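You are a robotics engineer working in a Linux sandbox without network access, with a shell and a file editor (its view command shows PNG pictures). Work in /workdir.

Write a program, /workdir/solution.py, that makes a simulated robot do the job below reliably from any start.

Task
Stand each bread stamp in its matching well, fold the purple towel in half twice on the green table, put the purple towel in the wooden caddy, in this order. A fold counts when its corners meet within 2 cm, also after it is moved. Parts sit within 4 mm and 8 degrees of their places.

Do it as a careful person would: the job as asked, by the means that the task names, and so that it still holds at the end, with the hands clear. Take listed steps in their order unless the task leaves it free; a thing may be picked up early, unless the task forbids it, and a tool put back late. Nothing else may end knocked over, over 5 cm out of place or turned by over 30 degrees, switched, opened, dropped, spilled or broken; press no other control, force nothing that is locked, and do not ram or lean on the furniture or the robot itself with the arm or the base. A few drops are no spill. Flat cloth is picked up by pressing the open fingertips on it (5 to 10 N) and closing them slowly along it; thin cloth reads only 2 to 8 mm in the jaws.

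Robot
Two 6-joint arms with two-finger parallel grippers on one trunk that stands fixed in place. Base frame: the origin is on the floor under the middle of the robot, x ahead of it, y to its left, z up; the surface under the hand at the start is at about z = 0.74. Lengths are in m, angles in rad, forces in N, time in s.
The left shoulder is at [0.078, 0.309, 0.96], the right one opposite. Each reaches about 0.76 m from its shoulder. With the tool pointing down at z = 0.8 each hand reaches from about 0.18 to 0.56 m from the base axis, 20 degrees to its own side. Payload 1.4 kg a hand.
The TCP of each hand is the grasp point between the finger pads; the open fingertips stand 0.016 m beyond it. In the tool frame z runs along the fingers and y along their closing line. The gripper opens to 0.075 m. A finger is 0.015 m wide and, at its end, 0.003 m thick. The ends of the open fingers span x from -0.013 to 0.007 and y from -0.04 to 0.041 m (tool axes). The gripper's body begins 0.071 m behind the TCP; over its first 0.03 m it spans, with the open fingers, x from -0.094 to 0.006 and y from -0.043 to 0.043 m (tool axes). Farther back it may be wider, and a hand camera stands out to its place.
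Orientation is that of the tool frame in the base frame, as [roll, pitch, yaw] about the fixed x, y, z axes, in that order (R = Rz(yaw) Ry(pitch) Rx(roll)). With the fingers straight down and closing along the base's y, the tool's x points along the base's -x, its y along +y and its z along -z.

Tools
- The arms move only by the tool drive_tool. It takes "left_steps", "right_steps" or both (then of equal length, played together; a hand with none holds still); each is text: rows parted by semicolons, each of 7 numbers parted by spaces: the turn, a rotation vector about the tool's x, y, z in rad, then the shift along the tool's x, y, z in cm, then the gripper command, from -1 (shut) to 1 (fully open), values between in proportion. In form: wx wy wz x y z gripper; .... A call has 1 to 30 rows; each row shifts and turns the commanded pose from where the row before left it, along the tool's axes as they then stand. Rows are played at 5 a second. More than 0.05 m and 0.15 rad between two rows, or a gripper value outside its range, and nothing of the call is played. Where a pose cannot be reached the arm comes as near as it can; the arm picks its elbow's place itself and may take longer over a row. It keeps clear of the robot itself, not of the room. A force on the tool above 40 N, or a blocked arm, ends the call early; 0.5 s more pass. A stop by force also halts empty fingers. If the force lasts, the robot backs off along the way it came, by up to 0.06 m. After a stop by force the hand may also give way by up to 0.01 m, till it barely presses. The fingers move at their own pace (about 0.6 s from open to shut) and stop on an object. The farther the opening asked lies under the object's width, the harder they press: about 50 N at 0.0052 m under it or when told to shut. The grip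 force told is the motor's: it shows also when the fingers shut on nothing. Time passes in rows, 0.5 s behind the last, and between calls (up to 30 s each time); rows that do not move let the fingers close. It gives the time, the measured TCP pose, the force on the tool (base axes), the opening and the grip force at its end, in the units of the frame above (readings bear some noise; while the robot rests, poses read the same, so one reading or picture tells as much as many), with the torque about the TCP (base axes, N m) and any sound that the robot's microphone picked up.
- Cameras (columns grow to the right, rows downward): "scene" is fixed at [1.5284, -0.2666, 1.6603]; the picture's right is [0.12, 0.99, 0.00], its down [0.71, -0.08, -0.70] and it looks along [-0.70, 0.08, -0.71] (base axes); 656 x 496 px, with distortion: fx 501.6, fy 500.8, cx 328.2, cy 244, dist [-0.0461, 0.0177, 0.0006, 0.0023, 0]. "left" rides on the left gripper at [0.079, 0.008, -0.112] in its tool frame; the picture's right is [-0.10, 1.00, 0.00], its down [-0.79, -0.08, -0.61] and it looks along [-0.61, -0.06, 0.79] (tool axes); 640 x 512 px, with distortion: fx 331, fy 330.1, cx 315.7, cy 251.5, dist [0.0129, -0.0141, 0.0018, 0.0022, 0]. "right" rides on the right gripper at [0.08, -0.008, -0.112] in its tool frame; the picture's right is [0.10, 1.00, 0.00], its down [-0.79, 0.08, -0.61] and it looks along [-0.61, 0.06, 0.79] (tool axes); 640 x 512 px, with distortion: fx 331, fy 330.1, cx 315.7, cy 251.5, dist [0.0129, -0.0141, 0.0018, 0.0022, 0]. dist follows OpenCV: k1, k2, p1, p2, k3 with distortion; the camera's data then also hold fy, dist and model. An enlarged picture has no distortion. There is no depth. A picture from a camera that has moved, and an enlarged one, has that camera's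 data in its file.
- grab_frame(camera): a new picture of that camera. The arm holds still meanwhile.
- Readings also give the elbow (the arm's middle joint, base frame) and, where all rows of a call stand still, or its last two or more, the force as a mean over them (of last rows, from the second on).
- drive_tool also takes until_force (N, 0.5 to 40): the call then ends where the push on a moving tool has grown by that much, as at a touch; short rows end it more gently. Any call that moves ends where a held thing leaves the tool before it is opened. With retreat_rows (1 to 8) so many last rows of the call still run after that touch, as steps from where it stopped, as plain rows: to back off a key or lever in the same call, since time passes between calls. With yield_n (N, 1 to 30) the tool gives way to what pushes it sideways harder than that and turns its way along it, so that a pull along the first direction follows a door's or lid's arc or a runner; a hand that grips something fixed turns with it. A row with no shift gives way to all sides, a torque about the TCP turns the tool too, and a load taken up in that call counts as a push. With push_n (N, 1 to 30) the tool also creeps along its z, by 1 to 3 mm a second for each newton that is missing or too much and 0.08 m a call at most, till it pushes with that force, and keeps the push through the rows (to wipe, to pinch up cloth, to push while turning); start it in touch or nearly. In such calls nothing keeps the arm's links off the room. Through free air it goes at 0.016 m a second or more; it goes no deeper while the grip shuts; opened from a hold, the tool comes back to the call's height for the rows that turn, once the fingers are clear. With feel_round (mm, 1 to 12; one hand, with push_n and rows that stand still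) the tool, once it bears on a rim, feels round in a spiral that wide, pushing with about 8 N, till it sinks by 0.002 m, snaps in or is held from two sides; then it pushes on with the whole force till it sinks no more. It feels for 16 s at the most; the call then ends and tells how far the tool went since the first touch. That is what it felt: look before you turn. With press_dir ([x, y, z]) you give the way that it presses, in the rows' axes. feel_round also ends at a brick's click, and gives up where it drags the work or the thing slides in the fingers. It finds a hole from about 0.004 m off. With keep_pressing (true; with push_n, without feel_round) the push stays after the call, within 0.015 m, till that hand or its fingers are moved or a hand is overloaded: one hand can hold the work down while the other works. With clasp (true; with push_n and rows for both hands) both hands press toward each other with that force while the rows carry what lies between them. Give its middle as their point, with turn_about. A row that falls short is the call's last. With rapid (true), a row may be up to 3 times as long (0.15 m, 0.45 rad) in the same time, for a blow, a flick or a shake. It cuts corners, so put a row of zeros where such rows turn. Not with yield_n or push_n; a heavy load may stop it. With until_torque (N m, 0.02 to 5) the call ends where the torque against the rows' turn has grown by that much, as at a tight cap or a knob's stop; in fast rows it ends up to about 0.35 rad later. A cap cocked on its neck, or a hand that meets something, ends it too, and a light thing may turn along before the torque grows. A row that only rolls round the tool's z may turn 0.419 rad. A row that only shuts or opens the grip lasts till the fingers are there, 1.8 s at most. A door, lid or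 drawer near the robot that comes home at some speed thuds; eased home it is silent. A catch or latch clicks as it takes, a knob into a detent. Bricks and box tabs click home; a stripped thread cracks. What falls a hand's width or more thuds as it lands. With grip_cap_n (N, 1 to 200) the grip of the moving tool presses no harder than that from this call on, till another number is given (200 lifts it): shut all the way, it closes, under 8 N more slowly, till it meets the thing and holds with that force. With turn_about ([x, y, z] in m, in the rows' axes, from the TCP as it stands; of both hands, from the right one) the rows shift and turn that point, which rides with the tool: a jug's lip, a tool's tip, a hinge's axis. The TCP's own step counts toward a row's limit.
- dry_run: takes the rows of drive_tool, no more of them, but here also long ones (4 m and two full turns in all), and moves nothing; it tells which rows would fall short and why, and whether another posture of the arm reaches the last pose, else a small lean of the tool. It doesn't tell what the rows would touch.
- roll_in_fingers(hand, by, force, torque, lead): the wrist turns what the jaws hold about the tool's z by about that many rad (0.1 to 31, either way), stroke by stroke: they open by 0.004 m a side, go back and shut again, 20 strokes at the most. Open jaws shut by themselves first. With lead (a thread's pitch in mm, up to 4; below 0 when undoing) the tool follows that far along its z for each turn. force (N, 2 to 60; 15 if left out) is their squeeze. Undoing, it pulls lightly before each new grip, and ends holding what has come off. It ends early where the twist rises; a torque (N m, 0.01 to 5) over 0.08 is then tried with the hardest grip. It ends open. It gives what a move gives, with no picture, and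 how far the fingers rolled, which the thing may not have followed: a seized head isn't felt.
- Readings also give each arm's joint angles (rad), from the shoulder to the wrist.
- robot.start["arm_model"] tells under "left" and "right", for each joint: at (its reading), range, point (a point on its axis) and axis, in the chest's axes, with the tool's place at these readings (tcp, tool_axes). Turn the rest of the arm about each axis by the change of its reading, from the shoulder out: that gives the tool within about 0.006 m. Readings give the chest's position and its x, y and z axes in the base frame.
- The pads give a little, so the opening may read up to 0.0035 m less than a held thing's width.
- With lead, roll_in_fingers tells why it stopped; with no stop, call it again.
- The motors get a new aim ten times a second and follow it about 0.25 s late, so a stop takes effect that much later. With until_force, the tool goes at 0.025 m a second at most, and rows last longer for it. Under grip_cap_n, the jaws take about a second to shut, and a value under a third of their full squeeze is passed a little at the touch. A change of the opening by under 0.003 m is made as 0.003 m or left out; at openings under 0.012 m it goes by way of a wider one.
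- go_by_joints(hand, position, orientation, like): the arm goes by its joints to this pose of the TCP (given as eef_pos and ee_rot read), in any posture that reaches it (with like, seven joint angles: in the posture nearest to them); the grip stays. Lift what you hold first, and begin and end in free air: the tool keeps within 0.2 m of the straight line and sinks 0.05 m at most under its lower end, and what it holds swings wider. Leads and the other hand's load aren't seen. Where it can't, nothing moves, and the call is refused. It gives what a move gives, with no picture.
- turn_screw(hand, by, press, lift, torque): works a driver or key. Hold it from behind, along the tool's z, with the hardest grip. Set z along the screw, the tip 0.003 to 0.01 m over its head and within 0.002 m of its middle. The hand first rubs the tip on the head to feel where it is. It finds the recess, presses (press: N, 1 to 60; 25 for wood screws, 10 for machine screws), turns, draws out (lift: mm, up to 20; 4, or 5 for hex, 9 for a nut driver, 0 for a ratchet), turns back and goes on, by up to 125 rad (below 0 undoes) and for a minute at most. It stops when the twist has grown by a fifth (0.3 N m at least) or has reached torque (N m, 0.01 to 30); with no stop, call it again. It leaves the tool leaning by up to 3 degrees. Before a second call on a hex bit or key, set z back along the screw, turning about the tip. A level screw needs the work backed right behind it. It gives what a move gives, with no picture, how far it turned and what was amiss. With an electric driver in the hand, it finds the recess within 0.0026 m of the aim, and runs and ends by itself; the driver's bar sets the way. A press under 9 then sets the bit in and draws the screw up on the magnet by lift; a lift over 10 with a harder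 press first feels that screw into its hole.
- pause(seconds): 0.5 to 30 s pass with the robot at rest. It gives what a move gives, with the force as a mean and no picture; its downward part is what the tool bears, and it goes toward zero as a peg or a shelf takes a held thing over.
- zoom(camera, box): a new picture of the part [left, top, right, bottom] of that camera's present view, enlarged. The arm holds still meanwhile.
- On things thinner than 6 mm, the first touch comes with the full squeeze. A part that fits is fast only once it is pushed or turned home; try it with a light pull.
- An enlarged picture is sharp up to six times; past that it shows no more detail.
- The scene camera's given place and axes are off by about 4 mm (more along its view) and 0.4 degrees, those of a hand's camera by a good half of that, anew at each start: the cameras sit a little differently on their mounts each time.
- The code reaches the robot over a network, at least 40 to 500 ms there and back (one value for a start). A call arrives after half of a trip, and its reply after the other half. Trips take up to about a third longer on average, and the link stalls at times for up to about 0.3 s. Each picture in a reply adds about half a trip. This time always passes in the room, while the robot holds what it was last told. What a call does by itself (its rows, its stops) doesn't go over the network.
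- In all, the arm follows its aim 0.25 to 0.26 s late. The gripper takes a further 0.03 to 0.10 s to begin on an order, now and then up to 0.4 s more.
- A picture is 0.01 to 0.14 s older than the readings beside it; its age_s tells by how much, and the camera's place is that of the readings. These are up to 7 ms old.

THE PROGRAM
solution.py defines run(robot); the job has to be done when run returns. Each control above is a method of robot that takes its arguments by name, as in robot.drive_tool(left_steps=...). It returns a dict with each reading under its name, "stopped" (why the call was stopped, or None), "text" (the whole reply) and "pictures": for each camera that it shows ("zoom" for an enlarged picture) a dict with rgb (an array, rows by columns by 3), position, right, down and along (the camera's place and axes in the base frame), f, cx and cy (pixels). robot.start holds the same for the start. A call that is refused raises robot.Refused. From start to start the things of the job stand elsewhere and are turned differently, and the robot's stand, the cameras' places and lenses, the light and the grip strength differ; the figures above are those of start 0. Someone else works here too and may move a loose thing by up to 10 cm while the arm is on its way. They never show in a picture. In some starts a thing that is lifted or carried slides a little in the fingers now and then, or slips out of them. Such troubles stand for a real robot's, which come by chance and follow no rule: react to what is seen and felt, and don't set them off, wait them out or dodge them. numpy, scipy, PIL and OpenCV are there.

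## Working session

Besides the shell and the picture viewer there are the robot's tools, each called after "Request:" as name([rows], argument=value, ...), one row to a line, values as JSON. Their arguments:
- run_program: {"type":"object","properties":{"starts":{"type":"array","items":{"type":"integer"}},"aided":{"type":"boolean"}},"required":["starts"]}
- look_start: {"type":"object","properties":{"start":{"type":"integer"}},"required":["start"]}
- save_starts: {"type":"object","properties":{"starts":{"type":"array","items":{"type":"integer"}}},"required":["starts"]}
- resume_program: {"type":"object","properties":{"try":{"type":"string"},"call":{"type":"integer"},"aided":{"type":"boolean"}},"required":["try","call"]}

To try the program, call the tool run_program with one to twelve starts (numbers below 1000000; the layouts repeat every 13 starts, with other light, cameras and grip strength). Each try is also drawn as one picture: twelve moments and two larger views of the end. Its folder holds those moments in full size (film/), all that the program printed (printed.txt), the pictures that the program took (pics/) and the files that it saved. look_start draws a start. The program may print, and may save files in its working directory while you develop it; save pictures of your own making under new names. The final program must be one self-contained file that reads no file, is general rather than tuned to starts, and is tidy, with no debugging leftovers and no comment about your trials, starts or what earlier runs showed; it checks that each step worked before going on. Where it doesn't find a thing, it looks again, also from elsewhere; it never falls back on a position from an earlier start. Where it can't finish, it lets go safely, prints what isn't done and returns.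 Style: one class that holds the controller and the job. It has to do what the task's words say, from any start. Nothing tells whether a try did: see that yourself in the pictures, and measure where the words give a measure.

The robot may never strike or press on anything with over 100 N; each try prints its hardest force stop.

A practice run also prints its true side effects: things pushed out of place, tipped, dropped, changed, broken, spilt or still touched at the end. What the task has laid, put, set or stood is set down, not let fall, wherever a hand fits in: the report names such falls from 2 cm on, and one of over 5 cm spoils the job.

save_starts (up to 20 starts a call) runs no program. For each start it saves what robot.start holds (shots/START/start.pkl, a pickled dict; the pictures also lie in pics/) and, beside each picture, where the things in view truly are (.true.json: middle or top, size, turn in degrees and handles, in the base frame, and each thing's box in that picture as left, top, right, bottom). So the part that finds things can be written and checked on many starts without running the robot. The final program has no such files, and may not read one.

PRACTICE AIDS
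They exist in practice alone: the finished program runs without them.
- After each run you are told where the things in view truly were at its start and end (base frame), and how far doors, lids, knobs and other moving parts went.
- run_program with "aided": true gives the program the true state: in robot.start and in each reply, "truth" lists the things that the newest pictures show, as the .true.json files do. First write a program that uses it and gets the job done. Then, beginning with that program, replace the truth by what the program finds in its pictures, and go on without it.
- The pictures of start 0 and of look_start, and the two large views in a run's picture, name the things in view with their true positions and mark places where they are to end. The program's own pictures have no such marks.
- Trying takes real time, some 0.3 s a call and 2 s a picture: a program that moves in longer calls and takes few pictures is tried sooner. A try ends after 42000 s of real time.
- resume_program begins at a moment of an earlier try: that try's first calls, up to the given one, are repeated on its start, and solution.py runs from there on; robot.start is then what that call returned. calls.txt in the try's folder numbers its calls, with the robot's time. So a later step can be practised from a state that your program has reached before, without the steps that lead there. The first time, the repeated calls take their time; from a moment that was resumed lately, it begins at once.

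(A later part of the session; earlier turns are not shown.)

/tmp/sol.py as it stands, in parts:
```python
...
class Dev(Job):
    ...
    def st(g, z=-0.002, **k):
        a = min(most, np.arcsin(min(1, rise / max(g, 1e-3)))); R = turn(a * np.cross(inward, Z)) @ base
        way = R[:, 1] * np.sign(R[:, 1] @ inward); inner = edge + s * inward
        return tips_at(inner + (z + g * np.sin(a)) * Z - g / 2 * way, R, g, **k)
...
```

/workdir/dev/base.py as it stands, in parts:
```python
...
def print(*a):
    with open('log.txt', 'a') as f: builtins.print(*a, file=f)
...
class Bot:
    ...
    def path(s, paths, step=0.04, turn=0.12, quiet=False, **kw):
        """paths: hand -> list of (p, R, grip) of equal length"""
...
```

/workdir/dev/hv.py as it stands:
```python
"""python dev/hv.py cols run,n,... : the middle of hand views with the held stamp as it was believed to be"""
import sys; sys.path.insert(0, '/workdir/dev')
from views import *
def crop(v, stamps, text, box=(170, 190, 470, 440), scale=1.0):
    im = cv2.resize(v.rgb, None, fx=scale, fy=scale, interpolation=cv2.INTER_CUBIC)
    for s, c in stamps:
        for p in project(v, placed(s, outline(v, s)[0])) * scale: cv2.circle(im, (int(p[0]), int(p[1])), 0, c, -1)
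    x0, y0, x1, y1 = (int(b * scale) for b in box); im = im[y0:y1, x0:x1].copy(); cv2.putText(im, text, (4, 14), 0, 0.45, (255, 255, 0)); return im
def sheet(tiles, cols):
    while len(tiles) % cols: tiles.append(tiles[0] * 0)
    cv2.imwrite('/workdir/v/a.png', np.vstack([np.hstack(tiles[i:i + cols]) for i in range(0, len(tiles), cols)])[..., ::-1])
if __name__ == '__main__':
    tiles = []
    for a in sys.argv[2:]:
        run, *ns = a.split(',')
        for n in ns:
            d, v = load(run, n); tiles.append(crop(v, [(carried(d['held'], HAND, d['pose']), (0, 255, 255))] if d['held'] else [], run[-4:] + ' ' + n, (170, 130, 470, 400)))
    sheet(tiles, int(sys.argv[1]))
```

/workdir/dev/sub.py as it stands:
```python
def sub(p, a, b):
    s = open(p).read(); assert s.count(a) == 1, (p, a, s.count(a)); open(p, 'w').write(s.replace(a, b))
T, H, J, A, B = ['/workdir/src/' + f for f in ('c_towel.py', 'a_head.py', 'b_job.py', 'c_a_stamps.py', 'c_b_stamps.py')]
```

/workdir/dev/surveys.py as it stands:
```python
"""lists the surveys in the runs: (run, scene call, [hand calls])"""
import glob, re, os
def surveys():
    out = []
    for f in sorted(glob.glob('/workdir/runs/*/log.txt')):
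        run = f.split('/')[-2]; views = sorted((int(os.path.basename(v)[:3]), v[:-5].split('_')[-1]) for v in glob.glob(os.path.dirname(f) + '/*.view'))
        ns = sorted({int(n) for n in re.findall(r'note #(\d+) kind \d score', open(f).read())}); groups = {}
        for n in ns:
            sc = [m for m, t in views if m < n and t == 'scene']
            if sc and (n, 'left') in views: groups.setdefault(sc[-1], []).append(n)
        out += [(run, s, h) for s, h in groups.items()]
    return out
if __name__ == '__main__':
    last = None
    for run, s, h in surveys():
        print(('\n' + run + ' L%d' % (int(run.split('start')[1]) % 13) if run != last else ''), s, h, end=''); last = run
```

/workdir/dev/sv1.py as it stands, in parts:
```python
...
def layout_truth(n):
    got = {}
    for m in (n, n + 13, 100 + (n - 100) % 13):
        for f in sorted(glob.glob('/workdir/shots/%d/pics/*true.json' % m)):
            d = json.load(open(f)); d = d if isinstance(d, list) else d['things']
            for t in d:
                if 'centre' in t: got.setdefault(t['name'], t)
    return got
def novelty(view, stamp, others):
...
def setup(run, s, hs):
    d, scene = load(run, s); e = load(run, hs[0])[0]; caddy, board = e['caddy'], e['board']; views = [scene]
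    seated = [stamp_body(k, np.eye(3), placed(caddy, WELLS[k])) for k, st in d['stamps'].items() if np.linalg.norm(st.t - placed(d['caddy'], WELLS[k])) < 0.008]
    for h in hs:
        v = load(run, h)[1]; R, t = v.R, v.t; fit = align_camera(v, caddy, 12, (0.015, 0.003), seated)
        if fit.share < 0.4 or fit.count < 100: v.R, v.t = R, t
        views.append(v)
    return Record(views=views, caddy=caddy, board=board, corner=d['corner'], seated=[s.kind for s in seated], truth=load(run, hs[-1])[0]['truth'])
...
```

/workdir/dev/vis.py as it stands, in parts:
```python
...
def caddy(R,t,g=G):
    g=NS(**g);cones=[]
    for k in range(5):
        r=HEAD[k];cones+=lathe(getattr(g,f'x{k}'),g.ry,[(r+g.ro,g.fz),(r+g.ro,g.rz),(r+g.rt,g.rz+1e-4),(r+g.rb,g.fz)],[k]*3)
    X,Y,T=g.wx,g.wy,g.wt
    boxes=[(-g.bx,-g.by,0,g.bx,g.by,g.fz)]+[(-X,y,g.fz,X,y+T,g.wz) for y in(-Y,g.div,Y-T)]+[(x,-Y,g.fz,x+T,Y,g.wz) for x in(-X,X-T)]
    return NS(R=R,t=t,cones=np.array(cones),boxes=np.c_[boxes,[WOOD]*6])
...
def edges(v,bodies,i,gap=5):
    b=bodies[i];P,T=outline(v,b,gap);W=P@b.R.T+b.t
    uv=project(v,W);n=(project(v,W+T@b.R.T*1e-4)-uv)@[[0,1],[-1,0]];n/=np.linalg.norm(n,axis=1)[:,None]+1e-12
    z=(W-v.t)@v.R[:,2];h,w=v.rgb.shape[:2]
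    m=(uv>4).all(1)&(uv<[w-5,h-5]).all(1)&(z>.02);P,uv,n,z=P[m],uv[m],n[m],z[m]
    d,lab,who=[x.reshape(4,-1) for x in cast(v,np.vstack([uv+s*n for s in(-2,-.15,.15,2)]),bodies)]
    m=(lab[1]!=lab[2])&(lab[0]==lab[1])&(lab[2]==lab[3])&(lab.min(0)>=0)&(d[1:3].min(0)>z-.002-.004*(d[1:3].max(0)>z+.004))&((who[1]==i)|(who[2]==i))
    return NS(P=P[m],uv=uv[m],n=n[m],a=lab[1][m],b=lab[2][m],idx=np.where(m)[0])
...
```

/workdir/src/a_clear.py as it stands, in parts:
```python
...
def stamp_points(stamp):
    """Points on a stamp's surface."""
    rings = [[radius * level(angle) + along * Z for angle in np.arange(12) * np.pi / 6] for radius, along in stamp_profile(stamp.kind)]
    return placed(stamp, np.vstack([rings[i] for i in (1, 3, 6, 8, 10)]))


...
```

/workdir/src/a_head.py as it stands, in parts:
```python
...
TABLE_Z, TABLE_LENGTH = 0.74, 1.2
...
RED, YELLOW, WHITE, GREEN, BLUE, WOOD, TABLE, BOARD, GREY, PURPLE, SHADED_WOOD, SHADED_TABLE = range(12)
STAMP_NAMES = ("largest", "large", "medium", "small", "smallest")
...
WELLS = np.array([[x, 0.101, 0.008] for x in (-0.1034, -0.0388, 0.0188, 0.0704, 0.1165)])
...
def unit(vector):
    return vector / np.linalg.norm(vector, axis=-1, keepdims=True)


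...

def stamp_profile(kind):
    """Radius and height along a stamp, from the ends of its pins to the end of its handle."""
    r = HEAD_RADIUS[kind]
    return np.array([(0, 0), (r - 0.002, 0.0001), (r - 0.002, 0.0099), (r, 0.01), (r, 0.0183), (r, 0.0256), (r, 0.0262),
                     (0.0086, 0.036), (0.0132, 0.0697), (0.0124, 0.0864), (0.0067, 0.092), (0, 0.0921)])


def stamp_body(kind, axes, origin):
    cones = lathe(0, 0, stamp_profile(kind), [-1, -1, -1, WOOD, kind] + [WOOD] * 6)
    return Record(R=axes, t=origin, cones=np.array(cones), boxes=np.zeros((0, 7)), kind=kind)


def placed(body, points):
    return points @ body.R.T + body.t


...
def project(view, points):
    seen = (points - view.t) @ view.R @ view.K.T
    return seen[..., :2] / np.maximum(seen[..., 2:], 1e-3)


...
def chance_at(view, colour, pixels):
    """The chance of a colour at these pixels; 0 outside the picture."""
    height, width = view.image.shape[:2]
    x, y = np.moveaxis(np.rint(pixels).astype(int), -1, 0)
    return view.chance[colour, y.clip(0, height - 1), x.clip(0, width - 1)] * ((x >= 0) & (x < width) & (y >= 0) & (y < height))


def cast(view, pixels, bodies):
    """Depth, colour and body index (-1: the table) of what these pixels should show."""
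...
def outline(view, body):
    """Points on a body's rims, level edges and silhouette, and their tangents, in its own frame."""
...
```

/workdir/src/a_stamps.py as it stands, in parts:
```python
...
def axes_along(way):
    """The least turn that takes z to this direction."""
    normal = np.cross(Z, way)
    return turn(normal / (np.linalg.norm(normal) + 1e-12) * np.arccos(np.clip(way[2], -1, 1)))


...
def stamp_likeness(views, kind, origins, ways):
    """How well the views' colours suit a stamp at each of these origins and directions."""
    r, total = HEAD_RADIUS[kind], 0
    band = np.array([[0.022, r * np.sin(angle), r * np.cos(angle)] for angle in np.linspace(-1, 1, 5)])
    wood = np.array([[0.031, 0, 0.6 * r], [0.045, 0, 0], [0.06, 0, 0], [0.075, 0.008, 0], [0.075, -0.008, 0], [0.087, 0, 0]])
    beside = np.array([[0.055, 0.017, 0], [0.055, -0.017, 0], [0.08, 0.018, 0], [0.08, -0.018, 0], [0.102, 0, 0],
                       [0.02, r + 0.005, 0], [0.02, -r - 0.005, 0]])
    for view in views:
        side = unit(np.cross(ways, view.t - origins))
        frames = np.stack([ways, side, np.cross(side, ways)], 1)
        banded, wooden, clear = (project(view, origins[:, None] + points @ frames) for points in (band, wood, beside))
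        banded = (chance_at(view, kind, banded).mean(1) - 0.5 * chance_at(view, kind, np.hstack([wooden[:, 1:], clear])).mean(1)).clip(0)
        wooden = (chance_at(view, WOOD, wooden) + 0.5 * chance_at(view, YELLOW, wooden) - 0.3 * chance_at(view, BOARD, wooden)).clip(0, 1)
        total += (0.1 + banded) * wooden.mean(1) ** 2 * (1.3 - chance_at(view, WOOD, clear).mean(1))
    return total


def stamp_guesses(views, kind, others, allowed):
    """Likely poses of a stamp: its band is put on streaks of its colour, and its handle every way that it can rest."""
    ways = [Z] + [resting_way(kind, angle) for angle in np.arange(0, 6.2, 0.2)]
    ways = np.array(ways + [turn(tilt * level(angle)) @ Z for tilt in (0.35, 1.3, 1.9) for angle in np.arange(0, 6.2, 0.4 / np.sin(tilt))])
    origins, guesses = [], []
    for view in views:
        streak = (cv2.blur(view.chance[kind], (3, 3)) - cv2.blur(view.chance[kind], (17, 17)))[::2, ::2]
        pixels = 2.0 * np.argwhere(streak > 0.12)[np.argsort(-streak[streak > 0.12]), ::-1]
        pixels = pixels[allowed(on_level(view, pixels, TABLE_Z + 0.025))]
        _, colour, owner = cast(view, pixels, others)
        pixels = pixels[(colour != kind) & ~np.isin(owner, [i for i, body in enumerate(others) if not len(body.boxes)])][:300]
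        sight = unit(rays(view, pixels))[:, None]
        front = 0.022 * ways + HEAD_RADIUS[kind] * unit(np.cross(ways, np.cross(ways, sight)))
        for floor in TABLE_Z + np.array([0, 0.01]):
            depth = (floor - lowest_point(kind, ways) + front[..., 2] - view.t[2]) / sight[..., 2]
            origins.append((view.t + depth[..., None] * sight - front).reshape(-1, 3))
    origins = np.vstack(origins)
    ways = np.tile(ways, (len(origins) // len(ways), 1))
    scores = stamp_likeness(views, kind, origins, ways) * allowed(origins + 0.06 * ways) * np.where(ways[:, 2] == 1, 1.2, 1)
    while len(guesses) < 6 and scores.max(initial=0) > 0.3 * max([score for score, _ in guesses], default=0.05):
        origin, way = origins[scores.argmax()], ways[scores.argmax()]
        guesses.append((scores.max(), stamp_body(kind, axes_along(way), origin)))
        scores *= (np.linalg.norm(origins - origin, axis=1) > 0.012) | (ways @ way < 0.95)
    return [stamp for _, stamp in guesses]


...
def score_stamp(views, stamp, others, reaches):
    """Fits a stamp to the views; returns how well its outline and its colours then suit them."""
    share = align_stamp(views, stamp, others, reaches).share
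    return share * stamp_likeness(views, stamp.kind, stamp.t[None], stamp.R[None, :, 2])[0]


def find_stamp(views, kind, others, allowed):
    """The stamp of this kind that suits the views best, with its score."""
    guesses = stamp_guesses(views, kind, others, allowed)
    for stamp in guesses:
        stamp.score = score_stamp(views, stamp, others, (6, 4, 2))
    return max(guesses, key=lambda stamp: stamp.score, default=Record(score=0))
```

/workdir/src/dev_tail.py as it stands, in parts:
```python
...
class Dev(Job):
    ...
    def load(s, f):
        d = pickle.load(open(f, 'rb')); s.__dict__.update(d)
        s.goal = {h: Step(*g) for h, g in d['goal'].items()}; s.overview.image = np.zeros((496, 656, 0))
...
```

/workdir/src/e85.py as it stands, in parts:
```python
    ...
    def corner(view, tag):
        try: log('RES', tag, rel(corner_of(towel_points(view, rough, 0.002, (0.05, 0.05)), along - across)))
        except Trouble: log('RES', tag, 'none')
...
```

```bash
cd /workdir; cat > dev/hd2.py <<'EOF'
import sys; sys.path.insert(0, '/workdir/dev')
from hv import *
D = [d for d in pickle.load(open('/workdir/dev/hd1.pkl', 'rb')) if -5 < d['a'] < 80]
def old(d):
    F = d['fits']; sc = [f['share'] * (f['count'] > 25) - 0.1 * abs(f['swing']) - 3 * abs(f['slide']) for f in F]
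    return F[0] if sc[0] > 0.4 else F[int(np.argmax(sc))]
def sc(f): return f['share'] + f['g'][1] + 0.5 * f['g'][0] - 0.1 * abs(f['swing']) - 3 * abs(f['slide'])
def new(d): return max(d['fits'], key=sc)
def diff(a, b): return np.linalg.norm(a.t - b.t) * 1000, np.degrees(np.arccos(min(1, a.R[:, 2] @ b.R[:, 2])))
tiles = []; firsts = []
for d in D:
    o, n = old(d), new(d); dt, da = diff(o['stamp'], n['stamp']); f0 = d['fits'][0]
    ok0 = diff(f0['stamp'], n['stamp']); firsts.append((ok0[0] < 2.5 and ok0[1] < 3, f0['share'], f0['g'][1], sc(f0)))
    if dt > 2.5 or da > 3:
        print(d['run'], d['n'], d['k'], 'diff %.1f mm %.1f deg' % (dt, da), *['| %.2f %.3f sh %.2f n %d g %.2f %.2f' % (f['swing'], f['slide'], f['share'], f['count'], *f['g']) for f in (o, n)], '' if d['true'] is None else [round(np.linalg.norm(placed(f['stamp'], 0.046 * Z) - d['true']) * 1000, 1) for f in (o, n)])
        v = load(d['run'], d['n'])[1]; tiles.append(crop(v, [(o['stamp'], (255, 0, 255)), (n['stamp'], (0, 255, 255))], d['run'][-9:] + ' %d' % d['n'], (220, 20, 420, 340)))
F = np.array(firsts); print(len(D), 'first right: score', np.sort(F[F[:, 0] == 1, 3])[:12].round(2), 'wrong', np.sort(F[F[:, 0] == 0, 3])[::-1].round(2)); print('best', np.sort([sc(new(d)) for d in D])[:15].round(2))
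sheet(tiles[:21], 7)
EOF
python dev/hd2.py
```

```text
071_start0 58 3 diff 2.3 mm 4.0 deg | 0.00 0.000 sh 0.63 n 68 g 0.55 0.75 | 0.00 -0.008 sh 0.57 n 62 g 0.50 0.91 [np.float64(2.0), np.float64(3.4)]
071_start0 137 2 diff 2.3 mm 3.9 deg | 0.00 0.000 sh 0.66 n 50 g 0.43 0.05 | 0.00 -0.008 sh 0.63 n 51 g 0.43 0.12 [np.float64(2.3), np.float64(2.1)]
073_start5 44 2 diff 2.6 mm 0.2 deg | 0.00 0.000 sh 0.73 n 91 g 0.51 0.66 | 0.00 -0.008 sh 0.80 n 100 g 0.50 0.65 [np.float64(1.4), np.float64(3.8)]
075_start5 42 3 diff 7.1 mm 0.7 deg | -0.20 0.008 sh 0.38 n 68 g 0.36 0.91 | -0.45 0.008 sh 0.33 n 58 g 0.43 0.97 [np.float64(2.4), np.float64(8.1)]
117_start1004 77 3 diff 3.8 mm 3.0 deg | 0.00 0.000 sh 0.44 n 42 g 0.41 0.72 | -0.20 0.000 sh 0.44 n 41 g 0.43 0.96 [np.float64(2.2), np.float64(3.6)]
135_start1003 31 4 diff 18.1 mm 9.7 deg | 0.00 0.000 sh 0.57 n 62 g 0.80 0.62 | 0.00 0.017 sh 0.47 n 38 g 0.84 0.79 
135_start1005 30 4 diff 10.1 mm 3.3 deg | 0.00 0.000 sh 0.41 n 53 g 0.79 0.51 | -0.45 0.008 sh 0.43 n 48 g 0.86 0.63 
135_start1006 62 1 diff 2.7 mm 1.2 deg | 0.00 0.000 sh 0.61 n 83 g 0.13 0.41 | 0.20 0.000 sh 0.73 n 95 g 0.12 0.36 
135_start1006 114 3 diff 3.1 mm 1.9 deg | 0.00 0.000 sh 0.31 n 56 g 0.34 0.94 | -0.20 0.008 sh 0.36 n 63 g 0.37 0.97 
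135_start1007 59 0 diff 4.1 mm 2.3 deg | 0.00 0.000 sh 0.72 n 138 g 0.78 0.70 | -0.45 0.000 sh 0.62 n 112 g 0.81 0.92 
135_start1007 61 0 diff 2.6 mm 1.3 deg | 0.00 0.000 sh 0.68 n 126 g 0.66 0.27 | -0.45 0.008 sh 0.66 n 120 g 0.65 0.38 
157_start1001 74 1 diff 3.3 mm 0.8 deg | 0.00 0.000 sh 0.85 n 118 g 0.03 0.16 | 0.20 -0.008 sh 0.79 n 112 g 0.04 0.29 
157_start1001 173 2 diff 39.1 mm 33.5 deg | 0.00 0.000 sh 0.08 n 11 g -0.21 -0.70 | -0.45 0.017 sh 0.12 n 6 g -0.10 -0.51 
157_start1001 175 2 diff 26.6 mm 26.6 deg | 0.00 0.000 sh 0.03 n 4 g 0.51 -0.17 | 0.45 -0.008 sh 0.03 n 4 g 0.42 0.14 
157_start1003 33 4 diff 3.6 mm 0.9 deg | 0.00 0.000 sh 0.50 n 59 g 0.83 0.67 | 0.00 0.008 sh 0.47 n 54 g 0.86 0.76 
157_start1005 31 4 diff 3.2 mm 1.8 deg | 0.00 0.000 sh 0.42 n 45 g 0.79 0.58 | -0.20 0.008 sh 0.44 n 46 g 0.82 0.62 
157_start1005 76 1 diff 2.7 mm 2.9 deg | 0.00 0.000 sh 0.45 n 62 g 0.70 0.77 | -0.45 0.000 sh 0.48 n 62 g 0.72 0.78 
157_start1005 78 1 diff 4.5 mm 2.8 deg | 0.00 0.000 sh 0.53 n 71 g 0.11 0.37 | -0.20 0.000 sh 0.66 n 82 g 0.13 0.40 
157_start1005 92 0 diff 3.3 mm 0.3 deg | 0.00 0.000 sh 0.69 n 108 g 0.09 0.41 | 0.45 -0.008 sh 0.75 n 113 g 0.08 0.44 
157_start1006 80 0 diff 4.2 mm 1.6 deg | 0.00 0.000 sh 0.68 n 109 g 0.11 0.39 | -0.20 0.008 sh 0.60 n 94 g 0.13 0.54 
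157_start1006 120 3 diff 6.4 mm 1.3 deg | -0.20 0.008 sh 0.37 n 64 g 0.33 0.94 | -0.45 0.008 sh 0.38 n 66 g 0.41 1.00 
157_start1012 104 3 diff 9.1 mm 0.5 deg | 0.00 0.000 sh 0.31 n 55 g 0.41 0.93 | -0.45 0.008 sh 0.34 n 63 g 0.51 0.96 
157_start1012 115 3 diff 5.9 mm 3.1 deg | 0.00 0.000 sh 0.42 n 55 g 0.76 0.87 | -0.20 0.008 sh 0.44 n 55 g 0.83 0.98 
157_start1013 49 1 diff 6.2 mm 1.6 deg | 0.00 0.000 sh 0.74 n 103 g -0.00 0.36 | 0.20 -0.008 sh 0.74 n 102 g -0.00 0.43 
157_start1013 65 0 diff 11.0 mm 4.5 deg | 0.00 0.000 sh 0.59 n 91 g 0.56 0.24 | -0.45 0.008 sh 0.49 n 69 g 0.61 0.52 
157_start1013 272 3 diff 2.6 mm 2.8 deg | 0.00 0.000 sh 0.70 n 58 g 0.36 0.26 | -0.20 -0.008 sh 0.70 n 55 g 0.35 0.38 
169 first right: score [0.58 0.71 0.84 0.92 0.94 0.95 0.96 0.97 0.99 1.   1.02 1.02] wrong [ 1.81  1.67  1.65  1.64  1.59  1.59  1.57  1.45  1.42  1.4   1.4   1.39
  1.36  1.32  1.29  1.14  1.14  1.13  1.12  1.1   1.09  1.03  0.96  0.92
  0.48  0.24  0.16  0.12 -0.73]
best [-0.54  0.31  0.59  0.71  0.84  0.92  0.94  0.95  0.96  0.98  0.99  1.
  1.02  1.02  1.05]
```

View /workdir/v/a.png

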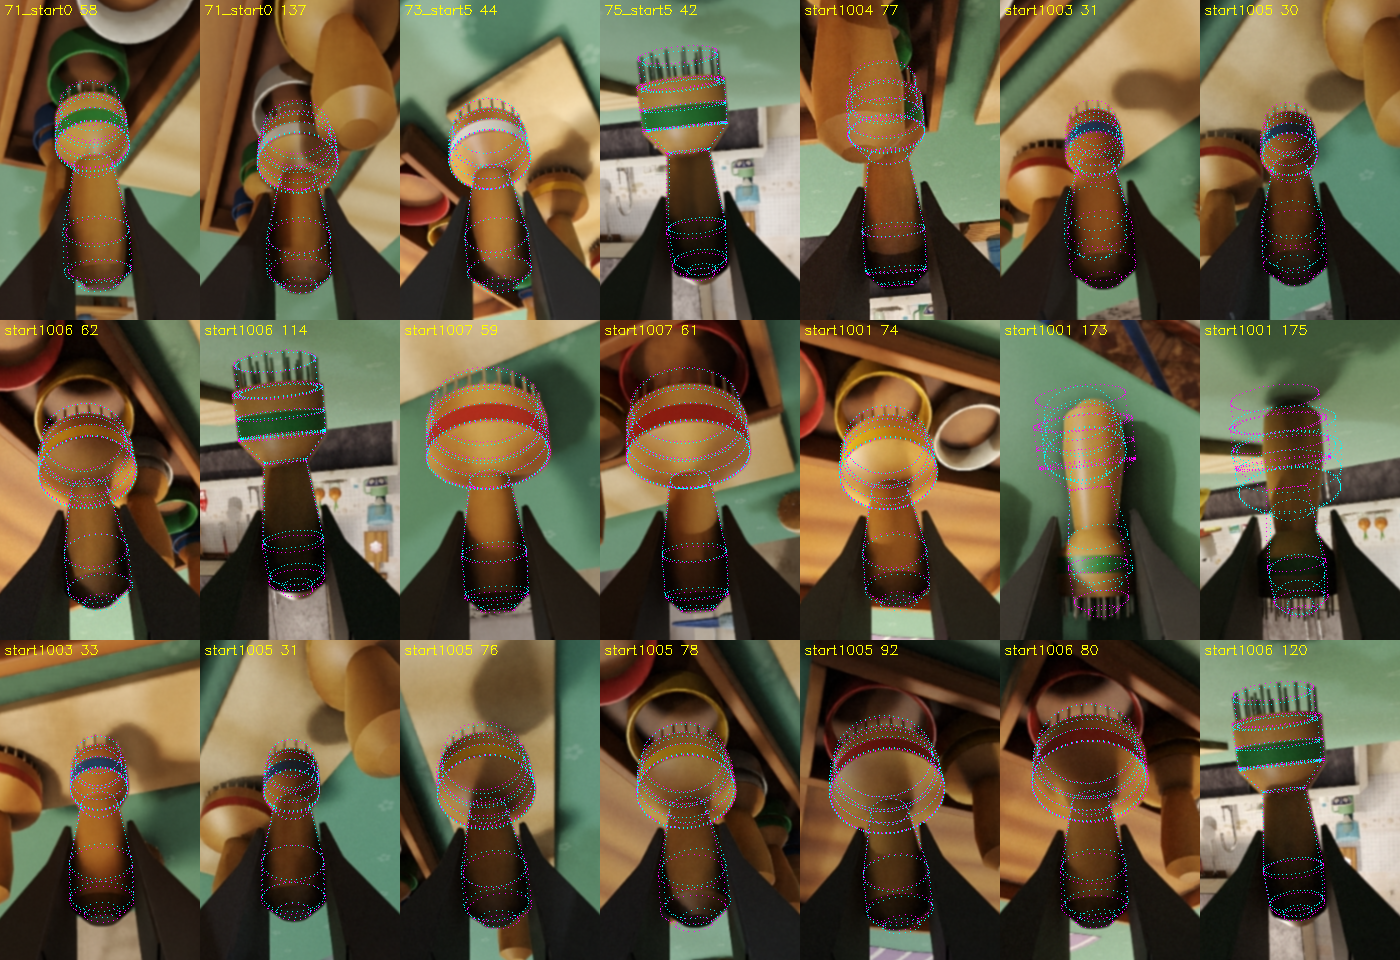

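```bash
cd /workdir; cp -r src old/src_0940; cat > /tmp/ed.py <<'EOF'
exec(open('/workdir/dev/sub.py').read())
S='/workdir/src/a_stamps.py'
sub(S, '''def stamp_guesses(views, kind, others, allowed):''', '''def novelty(views, stamp, others):
    """How much better a stamp explains the pixels that it covers than what is known to lie behind it; 0 for no better."""
    wood, band = [], []
    for view in views:
        rim = project(view, stamp_points(stamp))
        pixels = np.array(list(product(*np.linspace(rim.min(0), rim.max(0), 22).T)))
        _, colour, owner = cast(view, pixels, [stamp, *others])
        shown = (owner == 0) & (pixels > 0).all(1) & (pixels < view.image.shape[1::-1]).all(1)
        pixels, banded = pixels[shown], colour[shown] == stamp.kind
        behind = cast(view, pixels, others)[1]
        wood += list((chance_at(view, WOOD, pixels) - chance_at(view, behind, pixels))[~banded])
        band += list((chance_at(view, stamp.kind, pixels) * (behind != stamp.kind))[banded])
    return max(0, 1.5 * sum(wood) / (len(wood) + 10) + 0.7 * sum(band) / (len(band) + 5))


def stamp_guesses(views, kind, others, allowed):''')
sub(S, '''        _, colour, owner = cast(view, pixels, others)
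        pixels = pixels[(colour != kind) & ~np.isin(owner, [i for i, body in enumerate(others) if not len(body.boxes)])][:300]
''', '''        _, colours, owners = zip(*(cast(view, pixels + step, others) for step in ([0, 0], [2, 0], [-2, 0], [0, 2], [0, -2])))
        pixels = pixels[(np.array(colours) != kind).all(0) & ~np.isin(owners[0], [i for i, body in enumerate(others) if not len(body.boxes)])][:300]
''')
sub(S, '''    while len(guesses) < 6 and scores.max(initial=0) > 0.3 * max([score for score, _ in guesses], default=0.05):
        origin, way = origins[scores.argmax()], ways[scores.argmax()]
        guesses.append((scores.max(), stamp_body(kind, axes_along(way), origin)))
        scores *= (np.linalg.norm(origins - origin, axis=1) > 0.012) | (ways @ way < 0.95)
    return [stamp for _, stamp in guesses]
''', '''    least = max(0.015, 0.25 * scores.max(initial=0))
    while len(guesses) < 40 and scores.max(initial=0) > least:
        origin, way = origins[scores.argmax()], ways[scores.argmax()]
        stamp = stamp_body(kind, axes_along(way), origin)
        guesses.append((scores.max() * novelty(views, stamp, others) ** 2, stamp))
        scores *= (np.linalg.norm(origins - origin, axis=1) > 0.012) | (ways @ way < 0.95)
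    return [stamp for score, stamp in sorted(guesses, key=lambda guess: -guess[0])[:5] if score]
''')
sub(S, '''    return share * stamp_likeness(views, stamp.kind, stamp.t[None], stamp.R[None, :, 2])[0]''',
'''    return share * stamp_likeness(views, stamp.kind, stamp.t[None], stamp.R[None, :, 2])[0] * novelty(views, stamp, others)''')
EOF
python /tmp/ed.py; cat > dev/sv4.py <<'EOF'
"""the survey's perception on all saved surveys"""
from sv1 import *
from views import novelty
from multiprocessing import Pool
def one(a):
    run, s, hs = a; out = []; t0 = time.time()
    w = setup(run, s, hs); caddy = w.caddy; middle = placed(caddy, np.array([0.04, 0.17, 0.03]))
    on_table = lambda p: (p[:, 0] > w.corner[0] - 0.02) & (abs(p - middle) < [0.38, 0.4, 1]).all(1)
    T = w.truth if w.truth else layout_truth(int(run.split('start')[1]) % 13) if s < 30 and '07' not in run else {}
    off = (caddy.t - T['wooden caddy']['centre']) * [1, 1, 0] if 'wooden caddy' in T else 0; known = {}
    for count in range(2, len(w.views) + 1):
        views = w.views[:count]
        for kind in (RED, BLUE, GREEN, WHITE, YELLOW):
            if kind in known: continue
            others = [caddy, w.board, *known.values()]; home = stamp_body(kind, np.eye(3), placed(caddy, WELLS[kind]))
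            hs_ = score_stamp(views, home, others, (3, 2)); st = find_stamp(views, kind, others, on_table); t = T.get(STAMP_NAMES[kind] + ' bread stamp')
            miss = lambda st: np.linalg.norm(placed(st, 0.046 * Z) - t['centre'] - off) if t and 'centre' in t and hasattr(st, 't') else np.nan
            out.append(dict(run=run, s=s, hs=hs, count=count, kind=kind, home=hs_, home_miss=miss(home), score=st.score, miss=miss(st), stamp=st, homestamp=home, was=kind in w.seated,
                            apart=np.linalg.norm(placed(st, 0.046 * Z) - placed(home, 0.046 * Z)) if st.score else 1, time=time.time() - t0))
            if hs_ > max(0.08, 0.6 * st.score): known[kind] = home
            elif st.score > 0.4: known[kind] = st
    return out
if __name__ == '__main__':
    cv2.setNumThreads(1)
    pickle.dump(sum(Pool(2).map(one, surveys(), 1), []), open('/workdir/dev/sv4.pkl', 'wb'))
EOF
cat > dev/sv5.py <<'EOF'
import pickle, numpy as np
C = pickle.load(open('/workdir/dev/sv4.pkl', 'rb')); print(len(C), 'time', np.median([c['time'] for c in C if c['kind'] == 1 and c['count'] == 2]))
show = lambda c: print('  ', c['run'], c['s'], c['hs'][:c['count'] - 1], 'k', c['kind'], 'was' * c['was'], 'home %.2f (%.3f) loose %.2f (%.3f) apart %.3f' % (c['home'], c['home_miss'], c['score'], c['miss'], c['apart']))
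print('doubtful homes'); [show(c) for c in C if 0.01 < c['home'] < 0.2 or c['home'] > 0.01 and c['score'] > 1.3 * c['home']]
print('doubtful loose'); [show(c) for c in C if c['home'] <= 0.01 and (c['score'] < 0.6 or c['miss'] > 0.007)]
EOF
cd dev; export OMP_NUM_THREADS=1 OPENBLAS_NUM_THREADS=1; time python sv4.py; python sv5.py
```

```text
377 time 6.650964975357056
doubtful homes
   073_start5 84 [86] k 0 was home 0.14 (0.001) loose 0.10 (0.010) apart 0.009
   073_start5 92 [94] k 0 was home 0.13 (0.001) loose 0.14 (0.002) apart 0.001
   073_start5 99 [101] k 0 was home 0.14 (0.001) loose 0.15 (0.002) apart 0.001
   073_start5 106 [108] k 0 was home 0.13 (0.001) loose 0.13 (0.002) apart 0.001
   073_start5 113 [115] k 0 was home 0.13 (0.001) loose 0.16 (0.003) apart 0.003
   073_start5 120 [122] k 0 was home 0.13 (0.001) loose 0.13 (0.002) apart 0.001
   073_start5 127 [129] k 0 was home 0.15 (0.001) loose 0.10 (0.008) apart 0.007
   074_start5 1 [3] k 0 was home 0.20 (0.001) loose 0.15 (0.009) apart 0.008
   074_start5 10 [12] k 0 was home 0.13 (0.001) loose 0.19 (0.002) apart 0.002
   074_start5 16 [18] k 0 was home 0.13 (0.001) loose 0.15 (0.002) apart 0.003
   074_start5 22 [24] k 0 was home 0.14 (0.001) loose 0.13 (0.002) apart 0.002
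   075_start5 1 [3] k 0 was home 0.20 (0.001) loose 0.18 (0.009) apart 0.008
   075_start5 17 [19] k 0 was home 0.12 (0.001) loose 0.07 (0.006) apart 0.005
   075_start5 62 [64] k 0 was home 0.02 (0.001) loose 0.04 (0.039) apart 0.039
   075_start5 82 [84] k 0 was home 0.18 (0.001) loose 0.11 (0.008) apart 0.007
   116_start13 97 [99] k 1 was home 0.39 (0.001) loose 0.51 (0.001) apart 0.001
   135_start1003 149 [151] k 4 was home 0.42 (nan) loose 0.55 (nan) apart 0.003
   135_start1003 161 [163] k 0 was home 0.31 (nan) loose 0.43 (nan) apart 0.001
   157_start1003 115 [117] k 4 was home 0.44 (nan) loose 0.60 (nan) apart 0.006
   157_start1003 115 [117] k 1 was home 0.02 (nan) loose 0.20 (nan) apart 0.543
   157_start1003 210 [212] k 0 was home 0.24 (nan) loose 0.38 (nan) apart 0.001
   157_start1003 210 [212] k 1 was home 0.02 (nan) loose 0.16 (nan) apart 0.492
   157_start1013 280 [282] k 0 was home 0.17 (nan) loose 0.18 (nan) apart 0.014
   157_start1013 280 [282] k 2 was home 0.23 (nan) loose 0.31 (nan) apart 0.007
   157_start1013 280 [282] k 1 was home 0.07 (nan) loose 0.21 (nan) apart 0.004
doubtful loose
   073_start10 21 [23] k 4  home 0.00 (0.195) loose 0.40 (0.004) apart 0.196
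   073_start10 21 [23] k 2  home 0.00 (0.300) loose 0.50 (0.001) apart 0.300
   135_start1003 21 [23] k 0  home 0.00 (0.219) loose 0.51 (0.003) apart 0.218
   135_start1003 21 [23] k 4  home 0.00 (0.124) loose 0.59 (0.001) apart 0.124
   135_start1003 21 [23] k 3  home 0.00 (0.136) loose 0.30 (0.003) apart 0.136
   135_start1006 21 [23] k 2  home 0.00 (0.183) loose 3.47 (0.008) apart 0.187
   157_start1001 22 [24] k 2  home 0.00 (0.306) loose 0.25 (0.021) apart 0.305
   157_start1001 22 [24, 26] k 2  home 0.00 (0.305) loose 0.42 (0.149) apart 0.262
   157_start1001 103 [105] k 2  home 0.00 (nan) loose 0.13 (nan) apart 0.275
   157_start1001 103 [105, 107] k 2  home 0.00 (nan) loose 0.30 (nan) apart 0.282
   157_start1001 130 [132] k 2  home 0.00 (nan) loose 0.37 (nan) apart 0.346
   157_start1001 130 [132, 134] k 2  home 0.00 (nan) loose 0.25 (nan) apart 0.345
   157_start1001 142 [144] k 2  home 0.00 (nan) loose 0.31 (nan) apart 0.345
   157_start1001 162 [164] k 2  home 0.00 (nan) loose 0.34 (nan) apart 0.343
   157_start1001 186 [188] k 2  home 0.00 (nan) loose 0.08 (nan) apart 0.280
   157_start1001 186 [188, 190] k 2  home 0.00 (nan) loose 0.09 (nan) apart 0.275
   157_start1001 214 [216] k 2  home 0.00 (nan) loose 0.11 (nan) apart 0.243
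   157_start1001 214 [216, 218] k 2  home 0.00 (nan) loose 0.24 (nan) apart 0.240
   157_start1001 214 [216, 218, 220] k 2  home 0.00 (nan) loose 0.24 (nan) apart 0.240
   157_start1001 243 [245] k 2  home 0.00 (nan) loose 0.20 (nan) apart 0.264
   157_start1001 243 [245, 247] k 2  home 0.00 (nan) loose 0.29 (nan) apart 0.246
   157_start1001 272 [274] k 2  home 0.00 (nan) loose 0.11 (nan) apart 0.253
   157_start1001 272 [274, 276] k 2  home 0.00 (nan) loose 0.32 (nan) apart 0.241
   157_start1003 22 [24] k 0  home 0.00 (0.218) loose 0.54 (0.003) apart 0.218
   157_start1003 22 [24] k 4  home 0.00 (0.125) loose 0.59 (0.002) apart 0.125
   157_start1003 22 [24] k 3  home 0.00 (0.136) loose 0.11 (0.002) apart 0.134
   157_start1012 22 [24] k 4  home 0.00 (0.149) loose 0.32 (0.001) apart 0.149
   157_start1013 146 [148] k 3 was home 0.00 (nan) loose 0.29 (nan) apart 0.036
   157_start1013 258 [260] k 3 was home 0.00 (nan) loose 0.25 (nan) apart 0.035
   157_start1013 258 [260, 262] k 3 was home 0.00 (nan) loose 0.46 (nan) apart 0.036
real	4m20.727s
user	8m22.318s
sys	0m8.848s
```

```bash
cd /workdir; cat > dev/sv6.py <<'EOF'
"""sv6.py run,s,count,kind ...: the loose candidate (cyan) and the home candidate (magenta) in all views"""
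from sv1 import *
from hv import sheet
C = pickle.load(open('/workdir/dev/sv4.pkl', 'rb')); tiles = []
for a in sys.argv[1:]:
    run, s, count, kind, *home = a.split(','); c = [c for c in C if c['run'] == run and (c['s'], c['count'], c['kind']) == (int(s), int(count), int(kind))][0]
    w = setup(run, c['s'], c['hs']); st = c['homestamp' if home else 'stamp']
    for i in range(3):
        if i >= int(count): tiles.append(np.zeros((240, 240, 3), np.uint8)); continue
        v = w.views[i]; m = project(v, placed(st, 0.046 * Z)); k = 240 / (0.2 * v.K[0, 0] / np.linalg.norm(st.t - v.t))
        M = np.array([[k, 0, 120 - k * m[0]], [0, k, 120 - k * m[1]]]); im = cv2.warpAffine(v.rgb, M, (240, 240), flags=cv2.INTER_CUBIC)
        for p in project(v, placed(st, outline(v, st)[0])) @ M[:, :2].T + M[:, 2]: cv2.circle(im, (int(p[0]), int(p[1])), 0, (0, 255, 255), -1)
        cv2.putText(im, a[6:] + ' %.2f' % c['home' if home else 'score'], (2, 12), 0, .4, (255, 255, 0)); tiles.append(im)
sheet(tiles, 6)
EOF
cd dev; python sv6.py 157_start1001,22,2,2 157_start1001,22,3,2 157_start1001,130,2,2 157_start1001,243,3,2 157_start1003,115,2,1 157_start1003,115,2,1,h 157_start1013,280,2,1,h 157_start1013,258,3,3 157_start1003,22,2,3 135_start1006,21,2,2
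```

```text
(no output)
```

View /workdir/v/a.png

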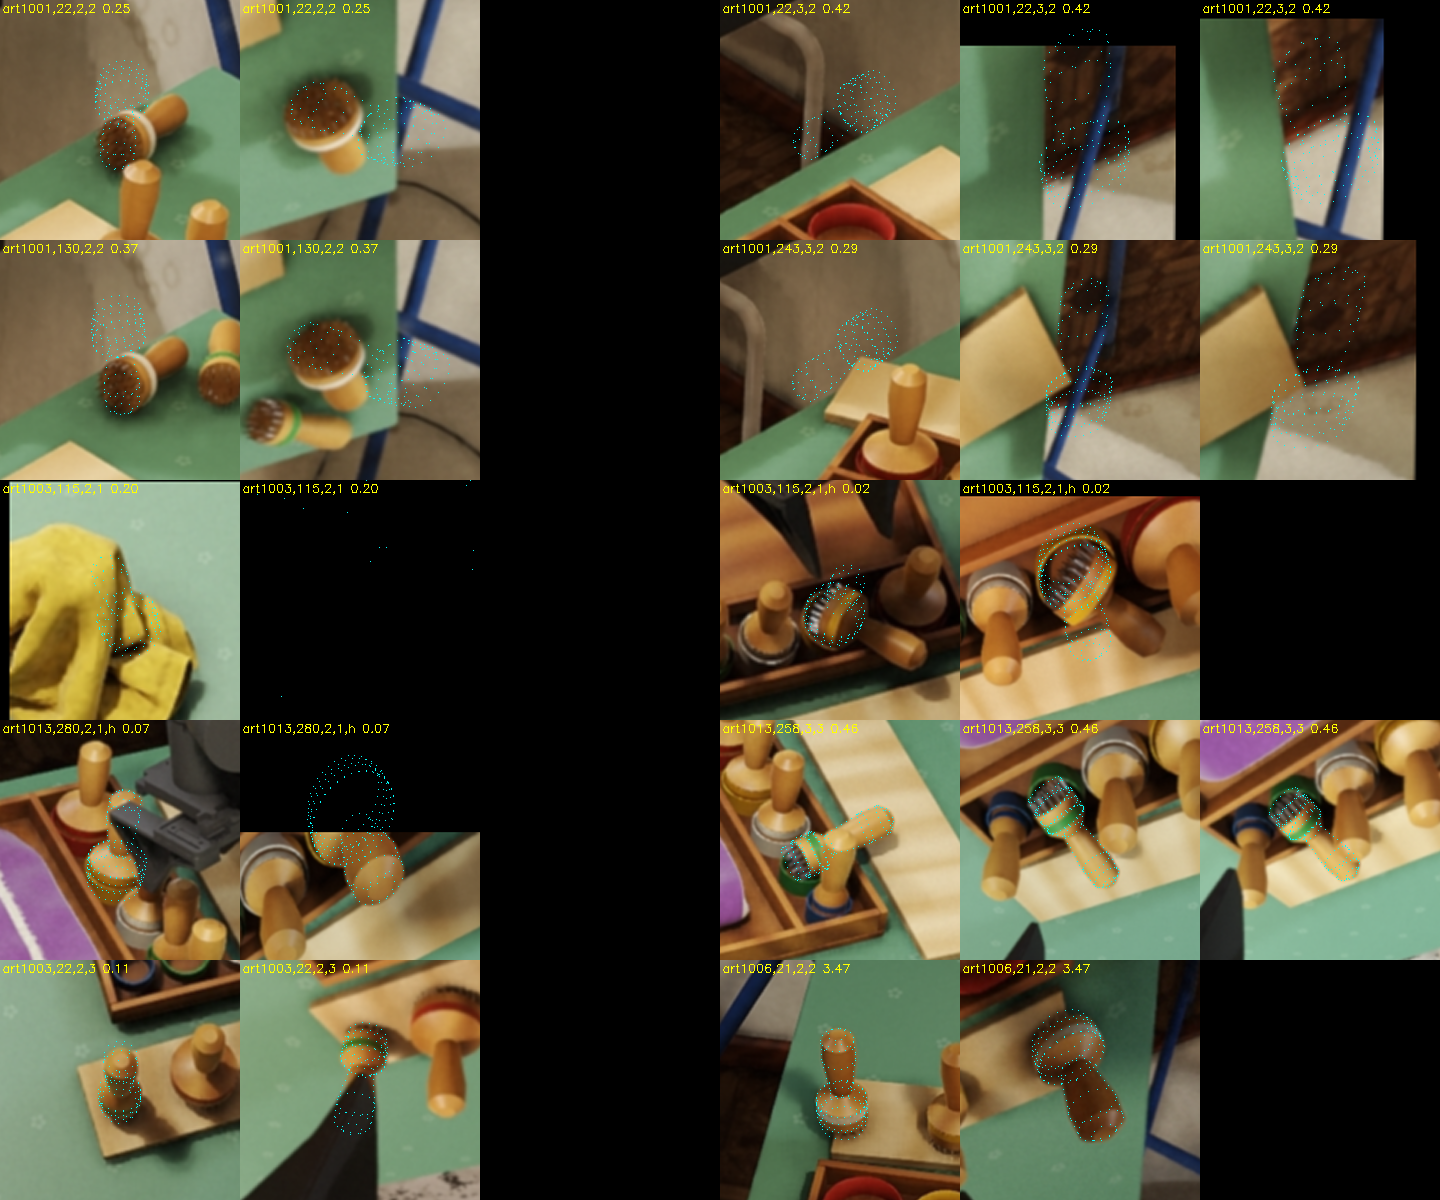

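```bash
cd /workdir; cat > /tmp/ed.py <<'EOF'
exec(open('/workdir/dev/sub.py').read())
S='/workdir/src/a_stamps.py'
sub(H, '''def stamp_profile(kind):''', '''def beyond_body(corner):
    """All that lies past the table's near and left edges."""
    boxes = [[-9, -9, 0, 0, 9, 1e-4, -1], [-9, TABLE_LENGTH, 0, 9, 9, 1e-4, -1]]
    return Record(R=np.eye(3), t=corner, cones=np.zeros((0, 7)), boxes=np.array(boxes))


def stamp_profile(kind):''')
sub(S, '''        wood += list((chance_at(view, WOOD, pixels) - chance_at(view, behind, pixels))[~banded])
        band += list((chance_at(view, stamp.kind, pixels) * (behind != stamp.kind))[banded])
''', '''        wood += list((chance_at(view, WOOD, pixels) - chance_at(view, behind, pixels))[~banded & (behind >= 0)])
        band += list((chance_at(view, stamp.kind, pixels) * (behind != stamp.kind))[banded & (behind >= 0)])
''')
sub(S, "sum(wood) / (len(wood) + 10) + 0.7 * sum(band) / (len(band) + 5))", "sum(wood) / (len(wood) + 40) + 0.7 * sum(band) / (len(band) + 10))")
sub(S, "for tilt in (0.35, 1.3, 1.9) for", "for tilt in (0.35, 1.0, 1.3, 1.9) for")
sub(S, '''        total += (0.1 + banded) * wooden.mean(1) ** 2 * (1.3 - chance_at(view, WOOD, clear).mean(1))''',
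'''        end_on = (unit(view.t - origins) * ways).sum(1) ** 4
        total += (0.1 + banded) * wooden.mean(1) ** 2 * (1.3 - (1 - end_on) * chance_at(view, WOOD, clear).mean(1))''')
sub(S, "* allowed(origins + 0.06 * ways) *", "* allowed(origins + 0.01 * ways) * allowed(origins + 0.07 * ways) *")
sub('/workdir/dev/sv4.py', "others = [caddy, w.board, *known", "others = [caddy, w.board, beyond_body(w.corner), *known")
sub('/workdir/dev/sv4.py', "on_table = lambda p: (p[:, 0] > w.corner[0] - 0.02) & (abs(p - middle) < [0.38, 0.4, 1]).all(1)", "on_table = lambda p: (p[:, 0] > w.corner[0]) & (p[:, 1] < w.corner[1] + 1.2) & (abs(p - middle) < [0.38, 0.4, 1]).all(1)")
EOF
python /tmp/ed.py; cd dev; export OMP_NUM_THREADS=1 OPENBLAS_NUM_THREADS=1; time python sv4.py; python sv5.py | grep -v "07._start5"
```

```text
375 time 6.863162040710449
doubtful homes
   116_start13 97 [99] k 1 was home 0.47 (0.001) loose 0.63 (0.002) apart 0.001
   135_start1003 161 [163] k 0 was home 0.37 (nan) loose 0.50 (nan) apart 0.000
   135_start1003 194 [196] k 0 was home 0.39 (nan) loose 0.55 (nan) apart 0.000
   157_start1003 115 [117] k 4 was home 0.46 (nan) loose 0.65 (nan) apart 0.006
   157_start1003 115 [117] k 1 was home 0.03 (nan) loose 0.00 (nan) apart 1.000
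   157_start1003 210 [212] k 0 was home 0.27 (nan) loose 0.42 (nan) apart 0.001
   157_start1003 210 [212] k 1 was home 0.02 (nan) loose 0.00 (nan) apart 1.000
   157_start1005 100 [102] k 1 was home 0.81 (nan) loose 1.08 (nan) apart 0.003
   157_start1005 182 [184] k 1 was home 0.83 (nan) loose 1.10 (nan) apart 0.002
   157_start1013 280 [282] k 0 was home 0.19 (nan) loose 0.22 (nan) apart 0.014
   157_start1013 280 [282] k 2 was home 0.29 (nan) loose 0.39 (nan) apart 0.007
   157_start1013 280 [282] k 1 was home 0.07 (nan) loose 0.21 (nan) apart 0.004
doubtful loose
   073_start10 21 [23] k 4  home 0.00 (0.195) loose 0.37 (0.004) apart 0.196
   073_start10 21 [23] k 2  home 0.00 (0.300) loose 0.58 (0.001) apart 0.300
   135_start1003 21 [23] k 0  home 0.00 (0.219) loose 0.51 (0.002) apart 0.218
   135_start1003 21 [23] k 3  home 0.00 (0.136) loose 0.36 (0.003) apart 0.136
   157_start1001 103 [105] k 2  home 0.00 (nan) loose 0.11 (nan) apart 0.291
   157_start1001 103 [105, 107] k 2  home 0.00 (nan) loose 0.33 (nan) apart 0.289
   157_start1001 130 [132] k 2  home 0.00 (nan) loose 0.42 (nan) apart 0.304
   157_start1001 142 [144] k 2  home 0.00 (nan) loose 0.24 (nan) apart 0.304
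   157_start1001 148 [150] k 3  home 0.00 (nan) loose 0.55 (nan) apart 0.410
   157_start1001 162 [164] k 2  home 0.00 (nan) loose 0.27 (nan) apart 0.304
   157_start1001 186 [188] k 2  home 0.00 (nan) loose 0.01 (nan) apart 0.030
   157_start1001 186 [188, 190] k 2  home 0.00 (nan) loose 0.00 (nan) apart 1.000
   157_start1001 214 [216] k 2  home 0.00 (nan) loose 0.06 (nan) apart 0.254
   157_start1001 214 [216, 218] k 2  home 0.00 (nan) loose 0.17 (nan) apart 0.225
   157_start1001 214 [216, 218, 220] k 2  home 0.00 (nan) loose 0.17 (nan) apart 0.226
   157_start1001 243 [245] k 2  home 0.00 (nan) loose 0.13 (nan) apart 0.043
   157_start1001 243 [245, 247] k 2  home 0.00 (nan) loose 0.30 (nan) apart 0.245
   157_start1001 272 [274] k 2  home 0.00 (nan) loose 0.07 (nan) apart 0.062
   157_start1001 272 [274, 276] k 2  home 0.00 (nan) loose 0.17 (nan) apart 0.245
   157_start1003 22 [24] k 0  home 0.00 (0.218) loose 0.55 (0.003) apart 0.218
   157_start1003 22 [24] k 3  home 0.00 (0.136) loose 0.12 (0.008) apart 0.142
   157_start1012 22 [24] k 4  home 0.00 (0.149) loose 0.31 (0.001) apart 0.149
   157_start1013 146 [148] k 3 was home 0.00 (nan) loose 0.25 (nan) apart 0.036
   157_start1013 258 [260] k 3 was home 0.00 (nan) loose 0.22 (nan) apart 0.035
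   157_start1013 258 [260, 262] k 3 was home 0.00 (nan) loose 0.40 (nan) apart 0.036
real	4m31.032s
user	8m42.373s
sys	0m8.466s
```

```bash
cd /workdir/dev; python sv6.py 157_start1001,22,2,2 157_start1001,103,3,2 157_start1001,130,2,2 157_start1001,243,3,2 157_start1001,243,2,2 157_start1001,214,3,2; python - <<'EOF'
import pickle
for c in pickle.load(open('sv4.pkl','rb')):
    if c['run']=='157_start1001' and c['s']==22 and c['kind']==2: print(c['count'], c['score'], c['miss'])
EOF
```

```text
2 0.7919624354806548 0.0013867869718700142
```

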